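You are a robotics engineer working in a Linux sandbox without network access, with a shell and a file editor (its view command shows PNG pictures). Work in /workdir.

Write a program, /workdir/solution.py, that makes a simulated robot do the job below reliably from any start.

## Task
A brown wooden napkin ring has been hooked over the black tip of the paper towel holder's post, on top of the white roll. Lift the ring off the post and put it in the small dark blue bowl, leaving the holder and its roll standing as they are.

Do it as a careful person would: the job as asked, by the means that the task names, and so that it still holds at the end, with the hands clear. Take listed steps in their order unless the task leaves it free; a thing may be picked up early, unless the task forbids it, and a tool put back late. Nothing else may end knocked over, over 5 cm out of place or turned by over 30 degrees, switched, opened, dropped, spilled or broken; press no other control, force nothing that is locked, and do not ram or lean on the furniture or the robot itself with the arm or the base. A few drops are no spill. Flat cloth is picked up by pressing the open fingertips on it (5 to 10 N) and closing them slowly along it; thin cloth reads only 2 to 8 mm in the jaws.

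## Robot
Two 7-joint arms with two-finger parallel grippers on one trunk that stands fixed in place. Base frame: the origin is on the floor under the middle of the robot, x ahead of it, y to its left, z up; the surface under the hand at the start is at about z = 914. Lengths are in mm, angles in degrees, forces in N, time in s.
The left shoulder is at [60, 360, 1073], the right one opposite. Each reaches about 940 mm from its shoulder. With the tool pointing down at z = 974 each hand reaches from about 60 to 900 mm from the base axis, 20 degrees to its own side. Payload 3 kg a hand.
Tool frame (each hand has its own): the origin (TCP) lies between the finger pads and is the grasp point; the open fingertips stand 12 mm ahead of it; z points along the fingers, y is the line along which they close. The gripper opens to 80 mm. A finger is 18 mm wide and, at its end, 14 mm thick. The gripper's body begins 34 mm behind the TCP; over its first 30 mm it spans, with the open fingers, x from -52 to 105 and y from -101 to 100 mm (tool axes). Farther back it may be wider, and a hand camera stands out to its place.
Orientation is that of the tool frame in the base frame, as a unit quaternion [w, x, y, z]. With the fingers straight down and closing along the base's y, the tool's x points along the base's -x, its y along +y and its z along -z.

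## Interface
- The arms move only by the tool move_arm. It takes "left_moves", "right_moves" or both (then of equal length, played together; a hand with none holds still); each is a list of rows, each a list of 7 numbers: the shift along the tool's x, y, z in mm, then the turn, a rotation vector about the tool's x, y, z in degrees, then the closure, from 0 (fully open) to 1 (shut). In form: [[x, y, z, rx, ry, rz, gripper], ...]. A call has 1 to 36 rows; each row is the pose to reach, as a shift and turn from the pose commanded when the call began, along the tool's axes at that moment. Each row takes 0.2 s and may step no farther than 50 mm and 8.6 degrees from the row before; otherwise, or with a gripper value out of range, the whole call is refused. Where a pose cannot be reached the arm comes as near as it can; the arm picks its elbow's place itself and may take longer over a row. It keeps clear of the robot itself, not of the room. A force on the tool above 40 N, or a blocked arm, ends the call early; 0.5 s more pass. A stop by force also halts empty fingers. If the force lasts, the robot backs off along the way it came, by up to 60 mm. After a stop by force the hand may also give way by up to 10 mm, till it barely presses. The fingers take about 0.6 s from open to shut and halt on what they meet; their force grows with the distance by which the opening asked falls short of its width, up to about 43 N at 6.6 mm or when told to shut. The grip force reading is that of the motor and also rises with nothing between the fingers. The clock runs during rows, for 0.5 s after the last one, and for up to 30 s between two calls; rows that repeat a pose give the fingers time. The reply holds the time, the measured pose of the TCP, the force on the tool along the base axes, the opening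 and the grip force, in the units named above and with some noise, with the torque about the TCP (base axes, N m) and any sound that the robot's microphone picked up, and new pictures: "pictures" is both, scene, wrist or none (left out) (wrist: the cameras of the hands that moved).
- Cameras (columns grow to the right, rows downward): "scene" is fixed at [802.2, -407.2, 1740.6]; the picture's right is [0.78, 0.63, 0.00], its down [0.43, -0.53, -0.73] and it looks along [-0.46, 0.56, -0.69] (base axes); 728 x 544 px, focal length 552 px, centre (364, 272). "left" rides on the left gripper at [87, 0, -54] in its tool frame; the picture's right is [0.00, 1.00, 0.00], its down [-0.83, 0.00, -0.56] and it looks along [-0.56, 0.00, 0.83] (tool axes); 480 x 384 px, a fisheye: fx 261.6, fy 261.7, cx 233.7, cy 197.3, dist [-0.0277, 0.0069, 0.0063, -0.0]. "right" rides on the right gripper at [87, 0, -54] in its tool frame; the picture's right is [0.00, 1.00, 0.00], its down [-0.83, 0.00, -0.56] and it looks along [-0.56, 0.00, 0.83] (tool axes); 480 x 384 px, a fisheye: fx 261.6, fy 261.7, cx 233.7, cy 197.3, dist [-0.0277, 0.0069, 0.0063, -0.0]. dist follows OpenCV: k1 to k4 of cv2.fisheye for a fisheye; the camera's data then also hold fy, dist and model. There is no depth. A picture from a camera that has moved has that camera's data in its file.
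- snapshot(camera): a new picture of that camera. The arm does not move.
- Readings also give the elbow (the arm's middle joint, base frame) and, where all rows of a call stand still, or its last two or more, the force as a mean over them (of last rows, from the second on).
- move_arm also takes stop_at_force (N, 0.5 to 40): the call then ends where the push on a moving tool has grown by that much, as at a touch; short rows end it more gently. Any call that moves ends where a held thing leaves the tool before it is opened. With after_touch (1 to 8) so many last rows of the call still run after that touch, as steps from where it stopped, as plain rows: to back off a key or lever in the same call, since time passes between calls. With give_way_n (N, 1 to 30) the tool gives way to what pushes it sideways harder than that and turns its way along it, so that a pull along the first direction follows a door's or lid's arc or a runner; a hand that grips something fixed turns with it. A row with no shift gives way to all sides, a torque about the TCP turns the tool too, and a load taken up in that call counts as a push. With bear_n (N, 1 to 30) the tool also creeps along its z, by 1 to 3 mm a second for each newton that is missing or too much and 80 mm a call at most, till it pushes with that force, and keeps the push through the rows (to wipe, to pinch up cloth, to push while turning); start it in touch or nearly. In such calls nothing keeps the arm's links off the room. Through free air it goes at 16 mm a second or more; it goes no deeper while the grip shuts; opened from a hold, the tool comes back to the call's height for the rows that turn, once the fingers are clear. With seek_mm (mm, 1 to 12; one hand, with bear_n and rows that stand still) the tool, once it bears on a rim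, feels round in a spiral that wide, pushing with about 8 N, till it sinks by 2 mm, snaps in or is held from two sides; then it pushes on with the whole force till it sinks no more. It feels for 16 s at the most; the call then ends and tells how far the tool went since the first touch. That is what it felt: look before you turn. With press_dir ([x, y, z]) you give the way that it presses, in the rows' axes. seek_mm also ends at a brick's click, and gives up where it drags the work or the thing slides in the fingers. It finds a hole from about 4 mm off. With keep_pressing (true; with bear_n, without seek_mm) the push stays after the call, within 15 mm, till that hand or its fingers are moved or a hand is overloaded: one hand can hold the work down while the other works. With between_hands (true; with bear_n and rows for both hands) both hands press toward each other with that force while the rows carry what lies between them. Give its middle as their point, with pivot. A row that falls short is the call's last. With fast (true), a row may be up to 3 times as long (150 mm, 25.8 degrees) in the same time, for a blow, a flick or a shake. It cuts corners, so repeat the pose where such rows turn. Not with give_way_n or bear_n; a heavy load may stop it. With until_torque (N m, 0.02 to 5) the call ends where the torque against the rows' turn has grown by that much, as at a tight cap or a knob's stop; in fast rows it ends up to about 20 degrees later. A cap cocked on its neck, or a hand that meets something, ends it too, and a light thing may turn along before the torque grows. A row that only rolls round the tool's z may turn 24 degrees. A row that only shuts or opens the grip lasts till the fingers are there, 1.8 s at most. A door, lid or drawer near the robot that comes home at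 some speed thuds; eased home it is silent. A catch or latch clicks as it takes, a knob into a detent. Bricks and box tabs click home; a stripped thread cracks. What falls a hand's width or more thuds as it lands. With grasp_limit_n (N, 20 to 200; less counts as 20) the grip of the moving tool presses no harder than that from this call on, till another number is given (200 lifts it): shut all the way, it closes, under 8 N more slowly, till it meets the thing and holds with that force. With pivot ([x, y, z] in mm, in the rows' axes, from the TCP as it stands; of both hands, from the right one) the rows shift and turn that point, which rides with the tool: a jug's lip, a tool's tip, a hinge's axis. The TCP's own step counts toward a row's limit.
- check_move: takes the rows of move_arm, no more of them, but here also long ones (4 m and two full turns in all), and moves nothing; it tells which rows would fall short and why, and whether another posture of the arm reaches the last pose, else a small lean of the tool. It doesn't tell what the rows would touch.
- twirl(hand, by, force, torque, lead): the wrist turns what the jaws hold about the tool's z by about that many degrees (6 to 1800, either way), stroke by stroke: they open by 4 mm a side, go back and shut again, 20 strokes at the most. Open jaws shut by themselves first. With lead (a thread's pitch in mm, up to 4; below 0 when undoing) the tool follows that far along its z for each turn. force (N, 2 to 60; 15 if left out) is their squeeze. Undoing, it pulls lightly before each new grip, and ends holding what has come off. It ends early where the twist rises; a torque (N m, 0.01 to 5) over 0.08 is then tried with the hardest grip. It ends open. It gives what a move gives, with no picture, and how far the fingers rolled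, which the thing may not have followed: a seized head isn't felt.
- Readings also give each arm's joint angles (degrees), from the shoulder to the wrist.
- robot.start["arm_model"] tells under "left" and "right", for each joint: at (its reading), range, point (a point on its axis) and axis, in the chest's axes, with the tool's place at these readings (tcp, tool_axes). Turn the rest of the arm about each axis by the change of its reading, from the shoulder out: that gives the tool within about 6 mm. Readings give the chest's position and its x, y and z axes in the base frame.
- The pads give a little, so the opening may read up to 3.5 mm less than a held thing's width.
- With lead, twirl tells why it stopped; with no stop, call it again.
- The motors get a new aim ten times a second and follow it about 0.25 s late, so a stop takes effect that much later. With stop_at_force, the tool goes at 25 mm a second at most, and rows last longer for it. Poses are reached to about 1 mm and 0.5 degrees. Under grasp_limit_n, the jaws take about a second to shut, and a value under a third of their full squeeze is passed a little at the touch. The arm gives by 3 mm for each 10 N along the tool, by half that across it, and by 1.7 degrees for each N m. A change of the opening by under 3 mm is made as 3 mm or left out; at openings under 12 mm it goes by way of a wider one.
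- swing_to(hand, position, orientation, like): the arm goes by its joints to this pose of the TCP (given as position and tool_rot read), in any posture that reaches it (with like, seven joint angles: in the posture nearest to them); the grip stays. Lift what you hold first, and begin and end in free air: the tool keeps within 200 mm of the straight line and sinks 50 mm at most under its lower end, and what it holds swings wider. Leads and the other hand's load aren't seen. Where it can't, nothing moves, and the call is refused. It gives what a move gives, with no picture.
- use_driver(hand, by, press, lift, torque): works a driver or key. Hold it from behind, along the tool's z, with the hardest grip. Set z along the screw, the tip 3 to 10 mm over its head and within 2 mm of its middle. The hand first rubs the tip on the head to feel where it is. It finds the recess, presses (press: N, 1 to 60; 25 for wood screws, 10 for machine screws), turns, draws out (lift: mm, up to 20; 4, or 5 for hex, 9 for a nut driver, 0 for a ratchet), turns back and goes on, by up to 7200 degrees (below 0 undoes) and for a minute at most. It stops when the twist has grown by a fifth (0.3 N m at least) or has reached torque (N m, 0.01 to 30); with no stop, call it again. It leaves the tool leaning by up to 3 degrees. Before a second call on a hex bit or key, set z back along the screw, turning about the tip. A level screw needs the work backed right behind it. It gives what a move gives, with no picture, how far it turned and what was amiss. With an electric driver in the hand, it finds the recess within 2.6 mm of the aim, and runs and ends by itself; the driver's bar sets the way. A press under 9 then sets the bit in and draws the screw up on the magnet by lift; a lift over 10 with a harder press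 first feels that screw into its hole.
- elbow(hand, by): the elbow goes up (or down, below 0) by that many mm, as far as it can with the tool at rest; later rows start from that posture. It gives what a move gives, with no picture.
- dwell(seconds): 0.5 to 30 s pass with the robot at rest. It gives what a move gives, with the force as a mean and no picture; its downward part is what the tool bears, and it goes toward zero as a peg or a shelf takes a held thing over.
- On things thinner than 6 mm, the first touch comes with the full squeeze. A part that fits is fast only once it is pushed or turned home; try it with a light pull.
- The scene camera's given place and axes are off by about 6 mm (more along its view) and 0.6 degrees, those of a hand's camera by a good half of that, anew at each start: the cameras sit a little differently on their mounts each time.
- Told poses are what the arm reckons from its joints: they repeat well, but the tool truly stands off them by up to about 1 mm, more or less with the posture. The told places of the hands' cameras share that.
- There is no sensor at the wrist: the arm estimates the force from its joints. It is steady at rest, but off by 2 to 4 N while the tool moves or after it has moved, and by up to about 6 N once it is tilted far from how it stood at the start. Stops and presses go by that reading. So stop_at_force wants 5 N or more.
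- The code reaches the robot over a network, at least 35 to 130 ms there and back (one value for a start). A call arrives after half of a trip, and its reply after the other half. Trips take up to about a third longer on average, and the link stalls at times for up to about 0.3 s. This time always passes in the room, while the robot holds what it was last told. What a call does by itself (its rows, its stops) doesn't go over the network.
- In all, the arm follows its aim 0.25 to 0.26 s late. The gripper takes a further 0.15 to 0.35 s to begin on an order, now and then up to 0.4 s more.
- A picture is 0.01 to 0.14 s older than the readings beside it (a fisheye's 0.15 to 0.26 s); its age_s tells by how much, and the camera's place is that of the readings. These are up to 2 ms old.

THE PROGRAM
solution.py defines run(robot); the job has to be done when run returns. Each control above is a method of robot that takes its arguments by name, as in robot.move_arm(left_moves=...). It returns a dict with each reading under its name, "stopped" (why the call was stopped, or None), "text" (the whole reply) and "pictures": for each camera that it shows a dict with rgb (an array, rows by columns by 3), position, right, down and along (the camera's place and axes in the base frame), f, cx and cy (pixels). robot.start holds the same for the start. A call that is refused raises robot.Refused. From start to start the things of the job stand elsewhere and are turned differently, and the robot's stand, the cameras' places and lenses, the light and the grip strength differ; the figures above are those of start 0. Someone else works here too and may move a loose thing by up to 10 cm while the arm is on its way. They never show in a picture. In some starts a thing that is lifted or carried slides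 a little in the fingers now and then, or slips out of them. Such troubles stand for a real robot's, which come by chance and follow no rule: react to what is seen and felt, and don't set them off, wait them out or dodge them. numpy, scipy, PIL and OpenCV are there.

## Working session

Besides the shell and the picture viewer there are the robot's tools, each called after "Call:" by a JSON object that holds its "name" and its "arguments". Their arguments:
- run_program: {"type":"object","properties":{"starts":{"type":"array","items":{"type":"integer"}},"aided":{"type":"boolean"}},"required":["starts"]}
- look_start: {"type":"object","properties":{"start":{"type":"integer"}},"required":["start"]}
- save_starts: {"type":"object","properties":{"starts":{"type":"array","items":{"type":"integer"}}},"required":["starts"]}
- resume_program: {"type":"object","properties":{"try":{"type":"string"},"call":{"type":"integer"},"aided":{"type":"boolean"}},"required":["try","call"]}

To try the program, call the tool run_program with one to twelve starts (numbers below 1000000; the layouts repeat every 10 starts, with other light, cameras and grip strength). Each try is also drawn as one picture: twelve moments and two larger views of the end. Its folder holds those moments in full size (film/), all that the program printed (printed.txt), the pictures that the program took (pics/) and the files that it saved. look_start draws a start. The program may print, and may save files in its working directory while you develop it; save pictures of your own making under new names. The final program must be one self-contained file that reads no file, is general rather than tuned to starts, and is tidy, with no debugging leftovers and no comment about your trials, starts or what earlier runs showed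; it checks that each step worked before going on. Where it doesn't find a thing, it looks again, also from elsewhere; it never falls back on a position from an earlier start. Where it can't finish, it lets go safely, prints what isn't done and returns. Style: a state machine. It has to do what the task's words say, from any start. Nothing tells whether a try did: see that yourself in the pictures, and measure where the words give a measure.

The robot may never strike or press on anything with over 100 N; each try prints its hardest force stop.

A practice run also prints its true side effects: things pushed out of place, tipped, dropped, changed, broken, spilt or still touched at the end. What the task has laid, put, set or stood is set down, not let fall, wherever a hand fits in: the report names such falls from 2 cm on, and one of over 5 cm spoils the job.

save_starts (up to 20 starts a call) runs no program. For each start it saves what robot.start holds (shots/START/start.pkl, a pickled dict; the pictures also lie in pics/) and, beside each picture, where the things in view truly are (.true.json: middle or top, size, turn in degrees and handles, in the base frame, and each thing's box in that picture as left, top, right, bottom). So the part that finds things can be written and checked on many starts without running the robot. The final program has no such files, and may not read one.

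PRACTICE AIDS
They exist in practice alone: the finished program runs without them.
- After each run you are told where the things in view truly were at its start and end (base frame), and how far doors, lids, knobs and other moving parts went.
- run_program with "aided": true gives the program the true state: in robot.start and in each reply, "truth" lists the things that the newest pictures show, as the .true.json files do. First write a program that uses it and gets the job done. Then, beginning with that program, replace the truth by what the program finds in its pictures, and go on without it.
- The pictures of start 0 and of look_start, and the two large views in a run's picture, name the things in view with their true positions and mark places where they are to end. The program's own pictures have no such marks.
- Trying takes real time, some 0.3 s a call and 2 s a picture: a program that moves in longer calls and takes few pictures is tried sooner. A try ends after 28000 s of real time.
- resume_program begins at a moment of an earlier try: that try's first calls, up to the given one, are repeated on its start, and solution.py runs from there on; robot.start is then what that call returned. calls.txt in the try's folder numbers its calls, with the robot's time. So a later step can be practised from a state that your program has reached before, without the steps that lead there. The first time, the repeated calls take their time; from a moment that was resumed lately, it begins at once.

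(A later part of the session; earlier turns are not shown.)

```bash
cd /workdir; cat dev/p1_head.py; cat dev/p2_vision.py
```

```text
"""Lift the napkin ring off the paper towel holder's post and set it down in the dark blue bowl.

Lengths are in mm and angles in degrees, in the robot's base frame unless stated otherwise.
"""
from collections import Counter
from dataclasses import dataclass
from itertools import product

import cv2
import numpy as np
from scipy.optimize import least_squares
from scipy.spatial.transform import Rotation

UP = np.array([0.0, 0.0, 1.0])

# The counter, and the part of the space over it that the hands can work in.
COUNTER_Z = 914.0
WORK_X = (250.0, 950.0)
WORK_Y = (-600.0, 600.0)

# The things. Outlines are lists of (height, radius).
RING_RADIUS, RING_HEIGHT = 23.5, 25.0
RING_OUTLINE = ((-RING_HEIGHT / 2, RING_RADIUS), (RING_HEIGHT / 2, RING_RADIUS))
ROLL_RADIUS, ROLL_TOP = 47.0, COUNTER_Z + 283.0
POST_RADIUS, POST_TOP = 15.0, ROLL_TOP + 45.0
FOOT_RADIUS, FOOT_TOP = 60.0, COUNTER_Z + 8.0
BOWL_RADIUS, BOWL_RIM, BOWL_FLOOR = 69.0, COUNTER_Z + 56.0, COUNTER_Z + 6.5
BOWL_INSIDE = ((BOWL_FLOOR, 31.0), (BOWL_FLOOR + 17.0, 54.0), (BOWL_RIM, 66.0))
CUP_RADIUS, CUP_TOP = 48.0, COUNTER_Z + 252.0
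CUP_OUTLINE = ((0.0, 33.0), (100.0, 45.0), (204.0, CUP_RADIUS))

# The robot.
SIDES = {"left": 1.0, "right": -1.0}
UPPER_ARM, FOREARM, WRIST_OFFSET, TOOL_LENGTH = 326.6, 392.8, 88.0, 207.0
EASY_REACH = 698.0  # from shoulder to wrist, with the elbow still bent
FULL_OPENING = 80.0
# A black finger pad as the hand's camera sees it: (outward from the jaw's face, toward the tip).
PAD_OUTLINE = ((-0.3, 13.0), (10.4, 13.0), (15.0, 0.0), (6.6, -9.0), (-1.3, -9.0), (-2.4, -4.0),
               (-1.7, -2.0), (-4.2, 2.5), (-4.2, 5.5), (-1.5, 9.5))
PAD_TOWARD_TIP = np.array([0.527, 0.0, 0.850])  # in the tool's axes, across the line of sight

# At this height of the TCP, a ring that hangs from the very fingertips still clears the post.
TRAVEL_Z = POST_TOP + RING_HEIGHT + 16.0
TOUCH_FORCE = 6.0


def unit(vector):
    return vector / np.linalg.norm(vector, axis=-1, keepdims=True)


def compass(count):
    """That many directions in a plane, evenly spread."""
    angles = np.linspace(0.0, 2.0 * np.pi, count, endpoint=False)
    return np.column_stack([np.cos(angles), np.sin(angles)])


def cross_axes(axis):
    """Two unit vectors at right angles to the axis and to each other."""
    first = unit(np.cross(axis, np.eye(3)[np.argmin(np.abs(axis))]))
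    return np.array([first, np.cross(axis, first)])


def turned_shape(origin, axis, outline):
    """Points on the circles of a round thing."""
    circle = compass(48) @ cross_axes(axis)
    return np.vstack([origin + height * axis + radius * circle for height, radius in outline])


def at_height(xy, z):
    xy = np.asarray(xy, float)[..., :2]
    return np.concatenate([xy, np.full(xy.shape[:-1] + (1,), z)], axis=-1)


def apart(a, b):
    """Distance as seen from above."""
    return np.linalg.norm(np.asarray(a)[..., :2] - np.asarray(b)[..., :2], axis=-1)


def in_workspace(point):
    return WORK_X[0] < point[0] < WORK_X[1] and WORK_Y[0] < point[1] < WORK_Y[1]


# ---------------------------------------------------------------------------------- seeing

class View:
    """A picture with its camera. Its colours are taken relative to its own bright parts."""

    def __init__(self, picture, shift=0.0):
        self.origin = np.asarray(picture["position"], float) + shift
        self.axes = np.array([picture[name] for name in ("right", "down", "along")], float)
        self.focal = np.array([picture["f"], picture.get("fy", picture["f"])], float)
        self.middle = np.array([picture["cx"], picture["cy"]], float)
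        self.fisheye = picture["dist"] if picture.get("model") == "fisheye" else None
        smooth = cv2.GaussianBlur(np.asarray(picture["rgb"], np.float32), (0, 0), 0.8)
        red, green, blue = np.moveaxis(np.log(smooth + 6.0), -1, 0)
        bright = green >= np.percentile(green, 60)
        self.light, self.red, self.yellow = (
            layer - np.median(layer[bright]) for layer in (green, red - green, green - blue))
        self.pink = (self.red > 0.55) & (self.yellow < -0.05)

    def stretch(self, angle):
        return 1.0 + sum(k * angle ** (2 * i + 2) for i, k in enumerate(self.fisheye))

    def pixels(self, points):
        local = (points - self.origin) @ self.axes.T
        if self.fisheye is None:
            scale = 1.0 / np.maximum(local[..., 2:], 1e-3)
        else:
            off_axis = np.linalg.norm(local[..., :2], axis=-1, keepdims=True) + 1e-9
            angle = np.arctan2(off_axis, local[..., 2:])
            scale = angle * self.stretch(angle) / off_axis
        return self.middle + self.focal * local[..., :2] * scale

    def rays(self, pixels):
        flat = (np.asarray(pixels, float) - self.middle) / self.focal
        if self.fisheye is None:
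            return unit(at_height(flat, 1.0)) @ self.axes
        angle = bent = np.linalg.norm(flat, axis=-1, keepdims=True) + 1e-9
        for _ in range(6):
            angle = bent / self.stretch(angle)
        return np.concatenate([flat * np.sin(angle) / bent, np.cos(angle)], axis=-1) @ self.axes

    def sample(self, layer, points):
        """The layer's values at a 2-D array of points; NaN outside of the picture."""
        pixels = np.clip(self.pixels(points), -1e4, 1e4).astype(np.float32)
        return cv2.remap(layer, pixels, None, cv2.INTER_LINEAR, borderValue=np.nan)

    def blobs(self, mask, least_area):
        mask = cv2.morphologyEx(mask.astype(np.uint8), cv2.MORPH_CLOSE, np.ones((3, 3), np.uint8))
        contours, _ = cv2.findContours(mask, cv2.RETR_EXTERNAL, cv2.CHAIN_APPROX_SIMPLE)
        return [Blob(self, cv2.convexHull(contour)[:, 0])
                for contour in contours if cv2.contourArea(contour) >= least_area]

    def brown_blobs(self):
        near_pink = cv2.dilate(self.pink.astype(np.uint8), np.ones((3, 3), np.uint8)) > 0
        brown = (self.red > 0.25) & (self.yellow > 0.16) & (self.red + self.yellow > 0.5)
        return self.blobs(brown & ~near_pink, 40)


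class Blob:
    """A patch of colour, kept as how far it reaches to each side of its line of sight."""

    WAYS = compass(32)

    def __init__(self, view, hull):
        rays = view.rays(hull)
        self.view = view
        self.sight = unit(rays.min(axis=0) + rays.max(axis=0))
        self.sides = self.WAYS @ cross_axes(self.sight)
        self.reach = self.extent(rays)
        self.half_width = self.reach.mean()

    def extent(self, rays):
        return (rays @ self.sides.T / np.maximum(rays @ self.sight, 1e-3)[:, None]).max(axis=0)

    def misfit(self, shape):
        """By how many pixels the shape's silhouette overreaches the patch, on each side."""
        return (self.extent(shape - self.view.origin) - self.reach) * self.view.focal[0]

    def off_sight(self, point):
        return np.linalg.norm(np.cross(point - self.view.origin, self.sight))


@dataclass
class Ring:
    centre: np.ndarray
    axis: np.ndarray

    @property
    def shape(self):
        return turned_shape(self.centre, self.axis, RING_OUTLINE)

    @property
    def bottom(self):
        return self.shape[:, 2].min()

    @property
    def tilt(self):
        return np.degrees(np.arccos(min(1.0, abs(self.axis[2]))))

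    def moved(self, turn, shift):
        return Ring(turn.apply(self.centre) + shift, turn.apply(self.axis))


def fit_ring(blobs, guess, free_axis=False):
    """The ring whose silhouettes match the blobs best, and its mean misfit in pixels."""
    sideways = cross_axes(guess.axis) * free_axis

    def ring_of(values):
        return Ring(guess.centre + values[:3], unit(guess.axis + values[3:] @ sideways / 30.0))

    def misfit(values):
        # Each view may be aimed a little askew, at a price.
        shape, aims = ring_of(values[:5]).shape, values[5:].reshape(-1, 2)
        sides = [blob.misfit(shape) - 1.0 + Blob.WAYS @ aim for blob, aim in zip(blobs, aims)]
        return np.concatenate(sides + [0.05 * values[3:5], 2.0 * values[5:]])

    fit = least_squares(misfit, np.full(5 + 2 * len(blobs), 0.1), loss="soft_l1", max_nfev=40)
    return ring_of(fit.x[:5]), np.abs(fit.fun[:len(blobs) * len(Blob.WAYS)]).mean()


def fit_posed_ring(blobs, centre):
    """As fit_ring, in any attitude. The ring counts as lying flat unless it clearly does not."""
    flat = fit_ring(blobs, Ring(centre, UP))
    if flat[1] < 0.8:
        return flat
    axes = [unit(np.append(way, rise)) for way, rise in zip(compass(8), (0.0, 0.8) * 4)]
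    tipped = min((fit_ring(blobs, Ring(centre, axis), free_axis=True) for axis in axes),
                 key=lambda fit: fit[1])
    return tipped if tipped[1] < 0.65 * flat[1] else flat


def matching_blobs(blobs, centre, slack):
    """Of each view, the blob that a ring near this place would make."""
    chosen = {}
    for blob in sorted(blobs, key=lambda blob: -blob.off_sight(centre)):
        radius = blob.half_width * (centre - blob.view.origin) @ blob.sight
        if blob.off_sight(centre) < slack and 0.72 < radius / RING_RADIUS < 1.3:
            chosen[blob.view] = blob
    return list(chosen.values())


def find_rings(views):
    """The rings that these views suggest, those that most views agree on first."""
    blobs = [blob for view in views for blob in view.brown_blobs()]
    found = []
    for blob in blobs:
        places = [blob.view.origin + blob.sight * RING_RADIUS * size / blob.half_width
                  for size in np.linspace(0.8, 1.15, 15)]
        places = [place for place in places
                  if in_workspace(place) and COUNTER_Z - 200.0 < place[2] < POST_TOP + 40.0]
        if not places or any(blob in group for _, group, _ in found):
            continue
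        place = max(places, key=lambda place: sum(
            30.0 - other.off_sight(place) for other in matching_blobs(blobs, place, 25.0)))
        group = matching_blobs(blobs, place, 25.0)
        ring, misfit = fit_posed_ring(group, place)
        size = np.mean([other.half_width * other.view.focal[0] for other in group])
        if in_workspace(ring.centre) and misfit < 0.7 + 0.06 * size:
            found.append((ring, group, misfit / size))
    found.sort(key=lambda entry: (-len(entry[1]), entry[2]))
    return [(ring, group) for ring, group, _ in found]


def circle_scores(view, grid, height, radius, band):
    """For each grid point, how much of a circle around it is dark inside and light outside."""
    step = grid[1, 0, 0] - grid[0, 0, 0]
    light = view.sample(view.light, at_height(grid, height))
    pad = int((radius + band) / step) + 2
    light = np.pad(light, pad, constant_values=np.nan)

    def shifted(offset):
        row, column = pad + np.rint(offset / step).astype(int)
        return light[row:row + grid.shape[0], column:column + grid.shape[1]]

    score = 0.0
    for way in compass(40):
        inside, outside = shifted(way * (radius - band)), shifted(way * (radius + band))
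        score = score + np.nan_to_num(np.clip(outside - inside, -0.3, 0.7) * (inside < -0.8))
    return score / (40 * 0.7)


def find_circle(views, height, radius, band, bounds, allowed=lambda grid: True):
    """The middle of the best such circle within the bounds, and its score in each view."""
    rim = radius + band
    grid = np.stack(np.meshgrid(*(np.arange(low - rim, high + rim, 2.5) for low, high in bounds),
                                indexing="ij"), axis=-1)
    scores = np.array([circle_scores(view, grid, height, radius, band) for view in views])
    blurred = [cv2.dilate(score.astype(np.float32), np.ones((3, 3), np.uint8)) for score in scores]
    total = np.sum(np.maximum(blurred, 0.0) ** 2 + 0.1 * scores, axis=0) * allowed(grid)
    row, column = np.unravel_index(np.argmax(total), total.shape)
    return grid[row, column], np.array(blurred)[:, row, column]


def fit_rim(view, middle):
    """The bowl's middle from its rim in a view from above, or None if the rim is not there."""
    ways = compass(72)
    radii = BOWL_RADIUS + np.arange(-12.0, 12.1, 0.5)
    for _ in range(2):
        light = view.sample(view.light, at_height(middle + ways[:, None] * radii[:, None], BOWL_RIM))
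        light = np.exp(np.minimum(light, -0.4))
        rise = np.nan_to_num(light[:, 6:] - light[:, :-6]) * (light[:, :-6] < 0.4)
        clear = rise.max(axis=1) > 0.1
        if clear.sum() < 24:
            return None
        edge = middle + ways[clear] * radii[3:-3][rise[clear].argmax(axis=1), None]
        fit = least_squares(lambda v: np.append(apart(edge, v) - v[2], v[2] - BOWL_RADIUS),
                            [*middle, BOWL_RADIUS], loss="cauchy", f_scale=1.5)
        middle = fit.x[:2]
    fits = np.sum(np.abs(fit.fun) < 2.5) >= 28 and abs(fit.x[2] - BOWL_RADIUS) < 5.0
    return middle if fits else None


def find_bowl(views):
    """The bowl's middle as seen from above, or None. The first view that shows its rim counts."""
    middle, scores = find_circle(views, BOWL_RIM, BOWL_RADIUS, 7.0, (WORK_X, WORK_Y))
    for view, score in zip(views, scores):
        refined = fit_rim(view, middle) if score > 0.5 else None
        if refined is not None:
            return refined
    return None


def find_holder(views, near, bowl):
    """The middle of the holder's black foot, looked for around a place, or None."""
    bounds = [(value - 110.0, value + 110.0) for value in near[:2]]
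    middle, scores = find_circle(views, FOOT_TOP - 2.0, FOOT_RADIUS, 4.0, bounds,
                                 lambda grid: apart(grid, bowl) > BOWL_RADIUS + 35.0)
    return middle if scores.max() > 0.42 else None


def find_cup(views):
    """The foot of the tall pink cup on the counter, or None. Parts of it may be hidden."""
    blobs = [blob for view in views for blob in view.blobs(view.pink, 300)]

    def misfits(xy, group):
        shape = turned_shape(at_height(xy, COUNTER_Z), UP, CUP_OUTLINE)
        return [np.maximum(blob.misfit(shape), -60.0) for blob in group]

    def agreement(xy):
        return sum(np.exp(-np.abs(misfit) / 8.0).mean() * (np.percentile(misfit, 25) > -12.0)
                   for misfit in misfits(xy, blobs))

    places = [blob.view.origin + blob.sight * (z - blob.view.origin[2]) / blob.sight[2]
              for blob in blobs for z in COUNTER_Z + np.arange(20.0, 200.0, 10.0)
              if blob.sight[2] < -0.2]
    places = [place[:2] for place in places if in_workspace(place)]
    place = max(places, key=agreement, default=None)
    if place is None or agreement(place) < 0.2:
        return None
    group = [blob for blob, misfit in zip(blobs, misfits(place, blobs))
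             if np.percentile(misfit, 25) > -12.0]
    return least_squares(lambda xy: np.concatenate(misfits(xy, group)), place,
                         loss="cauchy", f_scale=2.0).x


def camera_error(view, position, turn):
    """How far a hand's camera sits from its told place, in the tool's axes, or None.

    It is the shift that lays the outlines of the wide open finger pads on their edges.
    """
    corners = np.array(PAD_OUTLINE)
    edge, outward = [], []
    for start, end in zip(corners, np.roll(corners, -1, axis=0)):
        count = int(np.linalg.norm(end - start) / 1.5) + 1
        edge += [start + (end - start) * (i + 0.5) / count for i in range(count)]
        outward += [unit(np.array([start[1] - end[1], end[0] - start[0]]))] * count

    def on_pads(flat):
        across = np.outer(flat[:, 0] + FULL_OPENING / 2, (0.0, 1.0, 0.0))
        along = np.outer(flat[:, 1], PAD_TOWARD_TIP)
        return position + turn.apply(np.vstack([along + across, along - across]))

    best = np.zeros(3)
    for step, count, band in ((1.5, 7, 1.3), (0.4, 5, 0.6)):
        shifts = best + step * np.array(list(product(range(-count, count + 1), repeat=3)))
        inside, outside = (
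            view.sample(view.light, on_pads(np.array(edge) + sign * band * np.array(outward))
                        - turn.apply(shifts)[:, None]) for sign in (-1.0, 1.0))
        rise = np.nan_to_num(outside - inside)
        scores = np.where(rise > 0.0, np.sqrt(np.clip(rise, 0.0, 1.5)), -0.2).mean(axis=1)
        best = shifts[np.argmax(scores)]
    return best if scores.max() > 0.6 else None
```

```bash
cd /workdir; cat dev/p3_plan.py; cat dev/p4_job.py
```

```text
# -------------------------------------------------------------------------------- planning

def attitude(heading, pitch=0.0, roll=0.0):
    """Fingers down, camera looking along the heading; pitch points the fingers that way."""
    return Rotation.from_euler("ZYX", [heading, 180.0 - pitch, roll], degrees=True)


def bearing(start, end):
    return np.degrees(np.arctan2(end[1] - start[1], end[0] - start[0]))


def angle_between_lines(a, b):
    return abs((a - b + 90.0) % 180.0 - 90.0)


def box_points(xs, ys, zs):
    """Points on the walls and the front face of a box in the tool's axes."""
    x, y = (np.linspace(low, high, int((high - low) / 7.0) + 2) for low, high in (xs, ys))
    face = np.array(list(product(x, y)))
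    wall = face[np.isin(face[:, 0], xs) | np.isin(face[:, 1], ys)]
    return np.vstack([at_height(face, zs[0])] + [at_height(wall, z) for z in zs[1:]])


HAND_POINTS = np.vstack([
    box_points((-32.0, 32.0), (-102.0, 102.0), (-34.0, -100.0, -160.0)),
    box_points((-52.0, 105.0), (-24.0, 24.0), (-34.0, -100.0)),
    turned_shape(np.zeros(3), -UP, ((100.0, 50.0), (190.0, 50.0), (280.0, 50.0)))])


def finger_points(opening):
    one = box_points((-9.0, 9.0), (opening / 2, opening / 2 + 14.0), (12.0,))
    return np.vstack([one, one * (1.0, -1.0, 1.0)])


def wrist_of(shoulder, position, turn):
    """The wrist's middle and the forearm's way from there, with the elbow up."""
    fingers = turn.apply(UP)
    root = position - TOOL_LENGTH * fingers
    forearm = shoulder - root
    for _ in range(2):
        wrist = root + WRIST_OFFSET * unit(forearm - (forearm @ fingers) * fingers)
        span = np.linalg.norm(shoulder - wrist)
        line = (shoulder - wrist) / span
        cosine = (FOREARM ** 2 + span ** 2 - UPPER_ARM ** 2) / (2.0 * FOREARM * span)
        rise = np.arccos(np.clip(cosine, -1.0, 1.0)) + np.radians(12.0)
        forearm = np.cos(rise) * line + np.sin(rise) * unit(UP - line[2] * line)
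    return wrist, forearm


def reaches(shoulder, position, turn):
    return np.linalg.norm(wrist_of(shoulder, position, turn)[0] - shoulder) < EASY_REACH


def lean_to_reach(shoulder, position, turn):
    """The turn, leaned away from the shoulder just as far as it takes to reach the position."""
    axis = unit(np.cross(position - shoulder, UP))
    for lean in np.arange(0.0, 41.0):
        leaned = Rotation.from_rotvec(axis * lean, degrees=True) * turn
        if reaches(shoulder, position, leaned):
            break
    return leaned


def wrist_points(shoulder, position, turn):
    """Points on the wrist and the forearm, which bulges out to its left."""
    wrist, forearm = wrist_of(shoulder, position, turn)
    left = unit(np.cross(forearm, turn.apply(UP)))
    return np.vstack([
        turned_shape(wrist, left, ((-60.0, 55.0), (40.0, 55.0), (90.0, 55.0), (130.0, 45.0))),
        turned_shape(wrist + 85.0 * left, forearm, ((90.0, 40.0), (170.0, 40.0))),
        turned_shape(wrist, forearm, ((200.0, 65.0), (280.0, 65.0)))])


@dataclass
class Plan:
    """Where the TCP is to go, straight down from above, and how good that is."""
    position: np.ndarray
    turn: Rotation
    heading: float
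    opening: float
    cost: float
    lowest_z: float


class Worktop:
    """What is known to stand on the counter, each thing by its middle as seen from above."""

    def __init__(self):
        self.holder = self.bowl = self.cup = None

    def columns(self):
        things = ((self.holder, ROLL_RADIUS, ROLL_TOP), (self.holder, POST_RADIUS, POST_TOP),
                  (self.holder, FOOT_RADIUS, FOOT_TOP), (self.cup, CUP_RADIUS, CUP_TOP))
        return [thing for thing in things if thing[0] is not None]

    def ground(self, points):
        """The height of whatever lies under each point."""
        heights, radii = zip(*BOWL_INSIDE)
        out = apart(points, self.bowl)
        height = np.where(out < BOWL_RADIUS + 4.0, np.interp(out, radii, heights), COUNTER_Z)
        for middle, radius, top in self.columns():
            height = np.maximum(height, top * (apart(points, middle) < radius + 4.0))
        return height

    def clearance(self, points):
        """The least gap between the points and the tall things."""
        return min((np.maximum(apart(points, middle) - radius, points[:, 2] - top).min()
                    for middle, radius, top in self.columns()), default=np.inf)

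    def rate(self, shoulder, position, turn, heading, opening, cost, most_gap):
        """The plan to come down on a position, or as near as things allow; None if too far off."""
        hand = position + turn.apply(HAND_POINTS)
        points = np.vstack([hand, position + turn.apply(finger_points(opening))])
        lowest_z = position[2] + (self.ground(points) - points[:, 2]).max() + 2.0
        gap = max(0.0, lowest_z - position[2])
        if gap > most_gap:
            return None
        room = self.clearance(np.vstack([hand, wrist_points(shoulder, position, turn)]) + gap * UP)
        if room < 4.0:
            return None
        cost += 1.5 * gap + max(0.0, 35.0 - room) ** 2 / 20.0
        return Plan(position + gap * UP, turn, heading, opening, cost, lowest_z)


def cheapest(options, rate):
    """The best plan of the options, which begin with a cost that rating can only add to."""
    best = None
    for option in sorted(options, key=lambda option: option[0]):
        if best is not None and option[0] >= best.cost:
            break
        plan = rate(*option)
        if plan is not None and (best is None or plan.cost < best.cost):
            best = plan
    return best


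def plan_grasp(worktop, shoulder, ring, blocked):
    """A grasp from above across the ring, with a heading unlike the blocked ones."""
    natural = bearing(shoulder, ring.centre)
    headings = natural + np.arange(-90.0, 91.0, 7.5)
    if ring.tilt > 20.0:
        along = bearing((0.0, 0.0), ring.axis)
        headings = [heading for heading in along + 90.0 * np.arange(-4, 5) if abs(heading - natural) < 100.0
                    and (ring.tilt > 70.0 or angle_between_lines(heading, along) < 1.0)]
    options = [(0.03 * abs(heading - natural) + 0.4 * abs(pitch) + 0.8 * abs(roll) + 2.0 * narrow
                + 100.0 * any(angle_between_lines(heading, other) < 30.0 for other in blocked),
                heading, pitch, roll, narrow)
               for heading, pitch, roll, narrow
               in product(headings, np.arange(-30.0, 36.0, 2.5), (0.0, -7.0, 7.0), (False, True))]

    def rate(cost, heading, pitch, roll, narrow):
        turn = attitude(heading, pitch, roll)
        width = np.ptp(turn.inv().apply(ring.shape)[:, 1])
        opening = min(width + 14.0, FULL_OPENING) if narrow else FULL_OPENING
        tips = turn.apply(finger_points(opening))[:, 2].min()
        position = at_height(ring.centre, max(ring.centre[2] + 1.0, ring.bottom + 6.0 - tips))
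        if not reaches(shoulder, at_height(position, lift_z(position)), turn):
            return None
        return worktop.rate(shoulder, position, turn, heading, opening, cost, most_gap=8.0)

    return cheapest(options, rate)


def lift_z(grasp):
    """How high the TCP goes from a grasp without turning: off the post, or off the ground."""
    return TRAVEL_Z if grasp[2] > ROLL_TOP else grasp[2] + 70.0


def plan_release(worktop, shoulder, held):
    """A pose that stands the ring on the bowl's floor; held is the ring in the tool's axes."""
    natural = bearing(shoulder, worktop.bowl)
    opening = np.ptp(held.shape[:, 1]) + 9.0
    options = [(0.05 * abs(heading - natural) + 0.6 * np.hypot(pitch, roll), heading, pitch, roll)
               for heading, pitch, roll in product(natural + np.arange(-90.0, 91.0, 7.5),
                                                   np.arange(-20.0, 21.0, 5.0),
                                                   np.arange(-20.0, 21.0, 5.0))]

    def rate(cost, heading, pitch, roll):
        turn = attitude(heading, pitch, roll)
        hanging = held.moved(turn, 0.0)
        position = at_height(worktop.bowl - hanging.centre[:2], BOWL_FLOOR - hanging.bottom)
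        if not reaches(shoulder, position + 70.0 * UP, turn):
            return None
        return worktop.rate(shoulder, position, turn, heading, opening, cost, most_gap=14.0)

    return cheapest(options, rate)


# ---------------------------------------------------------------------------------- moving

class Rig:
    """The robot with its latest readings and its cameras."""

    def __init__(self, robot):
        self.robot = robot
        self.reading = robot.start
        self.arms = {side: Arm(self, side) for side in SIDES}

    def views(self):
        """The pictures of the latest reading, by camera."""
        return {name: self.arms[name].view(picture) if name in self.arms else View(picture)
                for name, picture in self.reading["pictures"].items()}

    def look(self, *cameras):
        views = []
        for camera in cameras:
            self.reading = {**self.reading, **self.robot.snapshot(camera=camera)}
            views.append(self.views()[camera])
        return views


class Arm:
    """One arm. Its moves tell whether they ran to their end."""

    MOST_ROWS = 34

    def __init__(self, rig, side):
        self.rig, self.side = rig, side
        self.opening = FULL_OPENING
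        self.camera_errors = []
        start = rig.reading
        self.shoulder = (np.array(start["chest position"])
                         + np.array(start["arm_model"][side]["point"][0]) @ start["chest axes"])

    @property
    def position(self):
        return np.array(self.rig.reading[f"{self.side}_position"], float)

    @property
    def turn(self):
        return Rotation.from_quat(np.roll(self.rig.reading[f"{self.side}_tool_rot"], -1))

    @property
    def width(self):
        return self.rig.reading[f"{self.side}_width"]

    def view(self, picture):
        """A view from this hand, with the camera's place corrected by the sight of the fingers."""
        if self.width > FULL_OPENING - 1.0 and len(self.camera_errors) < 3:
            error = camera_error(View(picture), self.position, self.turn)
            if error is not None:
                self.camera_errors.append(error)
        error = np.median(self.camera_errors, axis=0) if self.camera_errors else np.zeros(3)
        return View(picture, self.turn.apply(error))

    def look(self):
        return self.rig.look(self.side)[0]

    def play(self, steps, **options):
        closure = 1.0 - self.opening / FULL_OPENING
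        rows = [[*map(float, step), float(closure)] for step in steps]
        self.rig.reading = self.rig.robot.move_arm(**{f"{self.side}_moves": rows}, **options)
        return self.rig.reading["stopped"] is None

    def move(self, position, turn=None, step=28.0, **options):
        """Go straight to a pose, at about that many mm a row; softly, unless feeling for a touch."""
        turn = self.turn if turn is None else turn
        while True:
            way = np.concatenate([self.turn.inv().apply(position - self.position),
                                  (self.turn.inv() * turn).as_rotvec(degrees=True)])
            count = int(max(np.linalg.norm(way[:3]) / step, np.linalg.norm(way[3:]) / 5.2)) + 1
            shares = np.arange(1, count + 1) / count
            if "stop_at_force" not in options:
                shares = 0.5 - 0.5 * np.cos(np.pi * shares)
            if not self.play(np.outer(shares[:self.MOST_ROWS], way), **options):
                return False
            if count <= self.MOST_ROWS:
                return True

    def move_to_height(self, z, turn=None, step=28.0):
        """Go straight up or down, leaning the hand where the arm would fall short."""
        position = at_height(self.position, z)
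        turn = self.turn if turn is None else turn
        return self.move(position, lean_to_reach(self.shoulder, position, turn), step)

    def rise(self):
        return self.position[2] > TRAVEL_Z - 5.0 or self.move_to_height(TRAVEL_Z)

    def fly(self, position, turn):
        """Go up until clear of all things, then across to a position at least as high."""
        return self.rise() and self.move(position, lean_to_reach(self.shoulder, position, turn))

    def grip(self, opening):
        self.opening = opening
        self.play(np.zeros((2, 6)))


# ------------------------------------------------------------------------------------- job

class Job:
    """The state machine. Each state is a method that returns the next one, or None at the end."""

    MOST_VISITS = 8
    # Where a hand looks from when something is missing: x, y toward its own side, z, heading inward.
    LOOKOUTS = ((420.0, 150.0, 1380.0, 15.0), (520.0, 40.0, 1330.0, 10.0),
                (330.0, 90.0, 1340.0, -10.0), (560.0, 230.0, 1300.0, 45.0))

    def __init__(self, robot):
        self.rig = Rig(robot)
        self.worktop = Worktop()
        self.arm = None
        self.views = list(self.rig.views().values())
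        self.ring = None        # the ring where it lies
        self.held = None        # the ring in the tool's axes, while it is in the fingers
        self.grip_width = None
        self.grasp = self.release = None
        self.sightings = []     # blobs of the ring since it was last found
        self.blocked = []       # headings at which the hand met something on its way to the ring
        self.set_down = False
        self.trouble = ""

    def run(self):
        visits = Counter()
        state = self.survey
        while state is not None:
            visits[state.__name__] += 1
            if visits[state.__name__] > self.MOST_VISITS:
                state = self.fail(f"the step '{state.__name__}' kept failing")
            print(f"{self.rig.reading['time_s']:5.1f} s  {state.__name__}")
            try:
                state = state()
            except self.rig.robot.Refused as refusal:
                last = state == self.give_up
                state = self.fail(f"a move was refused: {refusal}")
                if last:
                    print(f"Not done: {self.trouble}.")
                    return

    def fail(self, trouble):
        self.trouble = self.trouble or trouble
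        return self.give_up

    # Helpers

    def look_all(self):
        """New views from all cameras, the working hand's first."""
        sides = sorted(SIDES, key=lambda side: self.rig.arms[side] is not self.arm)
        self.views = self.rig.look(*sides, "scene")
        return self.views

    def look_around(self):
        """Yields the latest views, and then views from one lookout after another."""
        yield self.views
        arms = [self.arm] if self.arm else list(self.rig.arms.values())
        for (x, y, z, heading), arm in product(self.LOOKOUTS, arms):
            if self.arm is None:
                self.park(self.other(arm))
            own = SIDES[arm.side]
            arm.fly(np.array([x, own * y, z]), attitude(-own * heading))
            yield sorted(self.look_all(), key=lambda view: apart(view.origin, arm.position))

    def other(self, arm):
        return next(other for other in self.rig.arms.values() if other is not arm)

    def park(self, arm):
        """Draw a hand back toward the trunk, from where its camera overlooks the counter."""
        own = SIDES[arm.side]
        beside = 200.0 if self.worktop.holder is None else own * self.worktop.holder[1] + 140.0
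        position = np.array([250.0, own * np.clip(beside, 180.0, 280.0), 1470.0])
        return arm.fly(position, attitude(-own * 25.0, 8.0))

    def note_things(self, views):
        """Bring the worktop up to date; tells whether the bowl was seen."""
        top = self.worktop
        bowl, cup = find_bowl(views), find_cup(views)
        top.bowl = top.bowl if bowl is None else bowl
        top.cup = top.cup if cup is None else cup
        if top.holder is not None and top.bowl is not None:
            holder = find_holder(views, top.holder, top.bowl)
            if holder is not None and apart(holder, top.holder) > 18.0:
                top.holder = holder
        return bowl is not None

    def note_ring(self, ring):
        self.ring = ring
        if ring.centre[2] > ROLL_TOP - 30.0 and ring.tilt < 20.0 and self.grasp_count == 0:
            self.worktop.holder = ring.centre[:2]

    def in_bowl(self, ring):
        return apart(ring.centre, self.worktop.bowl) < 45.0 and ring.centre[2] < BOWL_RIM

    def holding(self):
        """Whether the ring is still between the fingers; notes how it sits there."""
        arm = self.arm
        view = arm.look()
        expected = self.held.moved(arm.turn, arm.position)
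        blobs = matching_blobs(view.brown_blobs(), expected.centre, 25.0)
        if arm.width < min(self.grip_width - 8.0, RING_HEIGHT + 10.0):
            return None
        if blobs:
            ring, misfit = fit_ring(blobs, expected)
            if misfit < 2.5 and np.linalg.norm(ring.centre - arm.position) < 30.0:
                self.held = ring.moved(arm.turn.inv(), -arm.turn.inv().apply(arm.position))
        return view

    # States
```

```bash
cd /workdir; cat dev/proto.py; cat dev/truth.py dev/t4.py dev/mont.py; ls runs; ls runs/003_start1 runs/003_start1/*
```

```text
import pickle
import numpy as np
from scipy.spatial.transform import Rotation as Rot

def pose(r, side):
    w,x,y,z = r[side+'_tool_rot']
    return np.array(r[side+'_position'],float), Rot.from_quat([x,y,z,w])

def att(heading, lean=0):
    return Rot.from_euler('z',heading,degrees=True)*Rot.from_euler('y',180-lean,degrees=True)

class A:
    def __init__(s, robot):
        s.robot=robot; s.r=robot.start; s.log=[('start',robot.start)]; s.grip={'left':0,'right':0}
    def rows(s, side, p, R, step, n=None):
        p0,R0=pose(s.r,side)
        d=R0.inv().apply(p-p0); w=(R0.inv()*R).as_rotvec(degrees=True)
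        n=n or int(max(2,np.ceil(np.linalg.norm(d)/step),np.ceil(np.linalg.norm(w)/7)))
        return [[*map(float,d*i/n),*map(float,w*i/n),s.grip[side]] for i in range(1,n+1)]
    def call(s, tag, **kw):
        s.r=s.robot.move_arm(**kw); s.log.append((tag,s.r)); r=s.r
        print(tag, r['time_s'], r['stopped'], r['right_position'], r['right_force'], r['right_width'], r['right_grasp_force'], r['right_joint angles'], r['right_elbow'])
        return r
    def go(s, tag, side, p, R, step=35, **kw):
        return s.call(tag, **{side+'_moves':s.rows(side,np.array(p,float),R,step)}, **kw)

def run(robot):
    a=A(robot)
    try: job(a)
    finally: pickle.dump(a.log,open('log.pkl','wb'))

def job(a):
    T={t['name']:t for t in a.r['truth']}
    ring=np.array(T['napkin ring']['centre']); bowl=np.array(T['dark blue bowl']['centre'])
    a.go('park','left',[300,270,1450],att(-25),pictures='wrist')
    h=np.hypot(ring[0]-60,ring[1]+360); head=np.degrees(np.arctan2(ring[1]+360,ring[0]-60))
    for lean in range(0,35):
        l=np.radians(lean)
        if np.hypot(h-207*np.sin(l)-88*np.cos(l),1270-1073+207*np.cos(l)-88*np.sin(l))<695: break
    R=att(head,lean); z=R.apply([0,0,1]); print('lean',lean,head,z)
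    g=ring+[0,0,9]; back=np.array([np.cos(np.radians(head)),np.sin(np.radians(head)),0])
    a.go('view1','right',g-z*100-back*50,R,pictures='wrist')
    a.go('view2','right',g-z*45,R,pictures='both')
    a.go('down','right',g,R,step=10,pictures='both')
    a.grip['right']=1
    r=a.call('close',right_moves=[[0,0,0,0,0,0,1]]*2,pictures='both')
    print(r['text'])
    a.go('lift','right',g+[0,0,48],R,step=8,pictures='both')
    R2=att(10)
    r=a.go('over','right',[bowl[0],bowl[1],1268],R2,step=25,pictures='both')
    for t in r['truth']: print(t)
    T.update({t['name']:t for t in r['truth']}); bowl=np.array(T['dark blue bowl']['centre'])
    r=a.go('over2','right',[bowl[0],bowl[1],1100],R2,step=25,pictures='wrist')
    r=a.go('over3','right',[bowl[0],bowl[1],1010],R2,step=25,pictures='both')
    r=a.go('over4','right',[bowl[0],bowl[1],965],R2,step=15,pictures='wrist')
    r=a.go('touch','right',[bowl[0],bowl[1],930],R2,step=1.5,pictures='both',stop_at_force=5)
    print(r['text'])
    a.grip['right']=1-58/80
    r=a.call('open',right_moves=[[0,0,0,0,0,0,a.grip['right']]]*2,pictures='both')
    r=a.go('up','right',[bowl[0],bowl[1],1050],R2,step=20,pictures='wrist')
    a.grip['right']=0
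    r=a.go('up2','right',[bowl[0],bowl[1],1250],R2,step=35,pictures='both')
import json, pickle
def truth(s):
    seen={}
    for cam in ('scene','left','right'):
        for t in json.load(open(f'/workdir/shots/{s}/pics/000_{cam}.true.json'))['things']:
            seen.setdefault(t['name'],dict(t,boxes={}))['boxes'][cam]=t['box']
    return seen
def load(s): return pickle.load(open(f'/workdir/shots/{s}/start.pkl','rb'))
if __name__=='__main__':
    for s in range(20):
        print(s)
        for n,t in truth(s).items(): print('   ',n,t['centre'],t['size'],t['yaw'],t['tilt'],t['foot_top_z'],list(t['boxes']))
import sys, time; sys.path.insert(0,'dev')
exec(open('dev/p1_head.py').read()+open('dev/p2_vision.py').read())
from truth import *
import pickle
np.set_printoptions(precision=1,suppress=True,linewidth=200)
CUP={0:(668,-90),1:(868,-140),2:(735,-90),3:(738,-140),4:(704,-90),5:(789,-140),6:(808,-190),7:(734,-140),8:(680,-148),9:(806,-140)}
for s in range(20):
    d=load(s); T=truth(s); t0=time.time()
    V=[View(d['pictures'][c]) for c in ('right','left','scene')]
    rs=find_rings(V); rc=np.array(T['napkin ring']['centre']); bc=np.array(T['dark blue bowl']['centre'][:2]); t1=time.time()
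    b=find_bowl(V); m,sc=find_circle(V,BOWL_RIM,BOWL_RADIUS,7.0,(WORK_X,WORK_Y)); t2=time.time(); c=find_cup(V); h,hs=find_holder(V,rc+[40,30,0])
    print(s,rs[0][0].centre-rc,[ (n,int(np.linalg.norm(r.centre-rc))) for r,n in rs[:5]],'bowl',None if b is None else b-bc,(sc*100).astype(int),'cup',None if c is None else c-CUP[s%10],'h',h-rc[:2],(hs*100).astype(int),f'{t1-t0:.1f} {t2-t1:.1f} {time.time()-t2:.1f}')
import sys, glob, cv2, numpy as np, os
def mont(files,out,cols=4,size=(480,384)):
    ims=[]
    for f in files:
        im=cv2.imread(f) if isinstance(f,str) else f
        im=cv2.resize(im,size,interpolation=cv2.INTER_AREA)
        if isinstance(f,str): cv2.putText(im,os.path.basename(f)[:-4],(5,18),0,0.55,(0,255,0),2)
        ims.append(im)
    while len(ims)%cols: ims.append(np.zeros_like(ims[0]))
    cv2.imwrite(out,np.vstack([np.hstack(ims[i:i+cols]) for i in range(0,len(ims),cols)]))
if __name__=='__main__':
    mont(sys.argv[2:],'dev/a.png',int(sys.argv[1]))
002_start0
003_start1
003_start10
003_start11
003_start12
003_start2
003_start3
003_start4
003_start5
003_start6
003_start7
003_start8
003_start9
runs/003_start1/calls.txt
runs/003_start1/film.png
runs/003_start1/log.pkl
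runs/003_start1/printed.txt
runs/003_start1/solution.py

runs/003_start1:
calls.txt
film
film.png
log.pkl
pics
printed.txt
solution.py

runs/003_start1/film:
00_0s.png
01_6s.png
02_7s.png
03_9s.png
04_11s.png
05_14s.png
06_14s.png
07_17s.png
08_21s.png
09_22s.png
10_26s.png
11_26s.png

runs/003_start1/pics:
000_left.json
000_left.png
000_right.json
000_right.png
000_scene.json
000_scene.png
001_left.json
001_left.png
002_right.json
002_right.png
003_right.json
003_right.png
003_scene.json
003_scene.png
004_right.json
004_right.png
004_scene.json
004_scene.png
005_right.json
005_right.png
005_scene.json
005_scene.png
006_right.json
006_right.png
006_scene.json
006_scene.png
007_right.json
007_right.png
007_scene.json
007_scene.png
008_right.json
008_right.png
009_right.json
009_right.png
009_scene.json
009_scene.png
010_right.json
010_right.png
011_right.json
011_right.png
011_scene.json
011_scene.png
012_right.json
012_right.png
012_scene.json
012_scene.png
013_right.json
013_right.png
014_right.json
014_right.png
014_scene.json
014_scene.png
```

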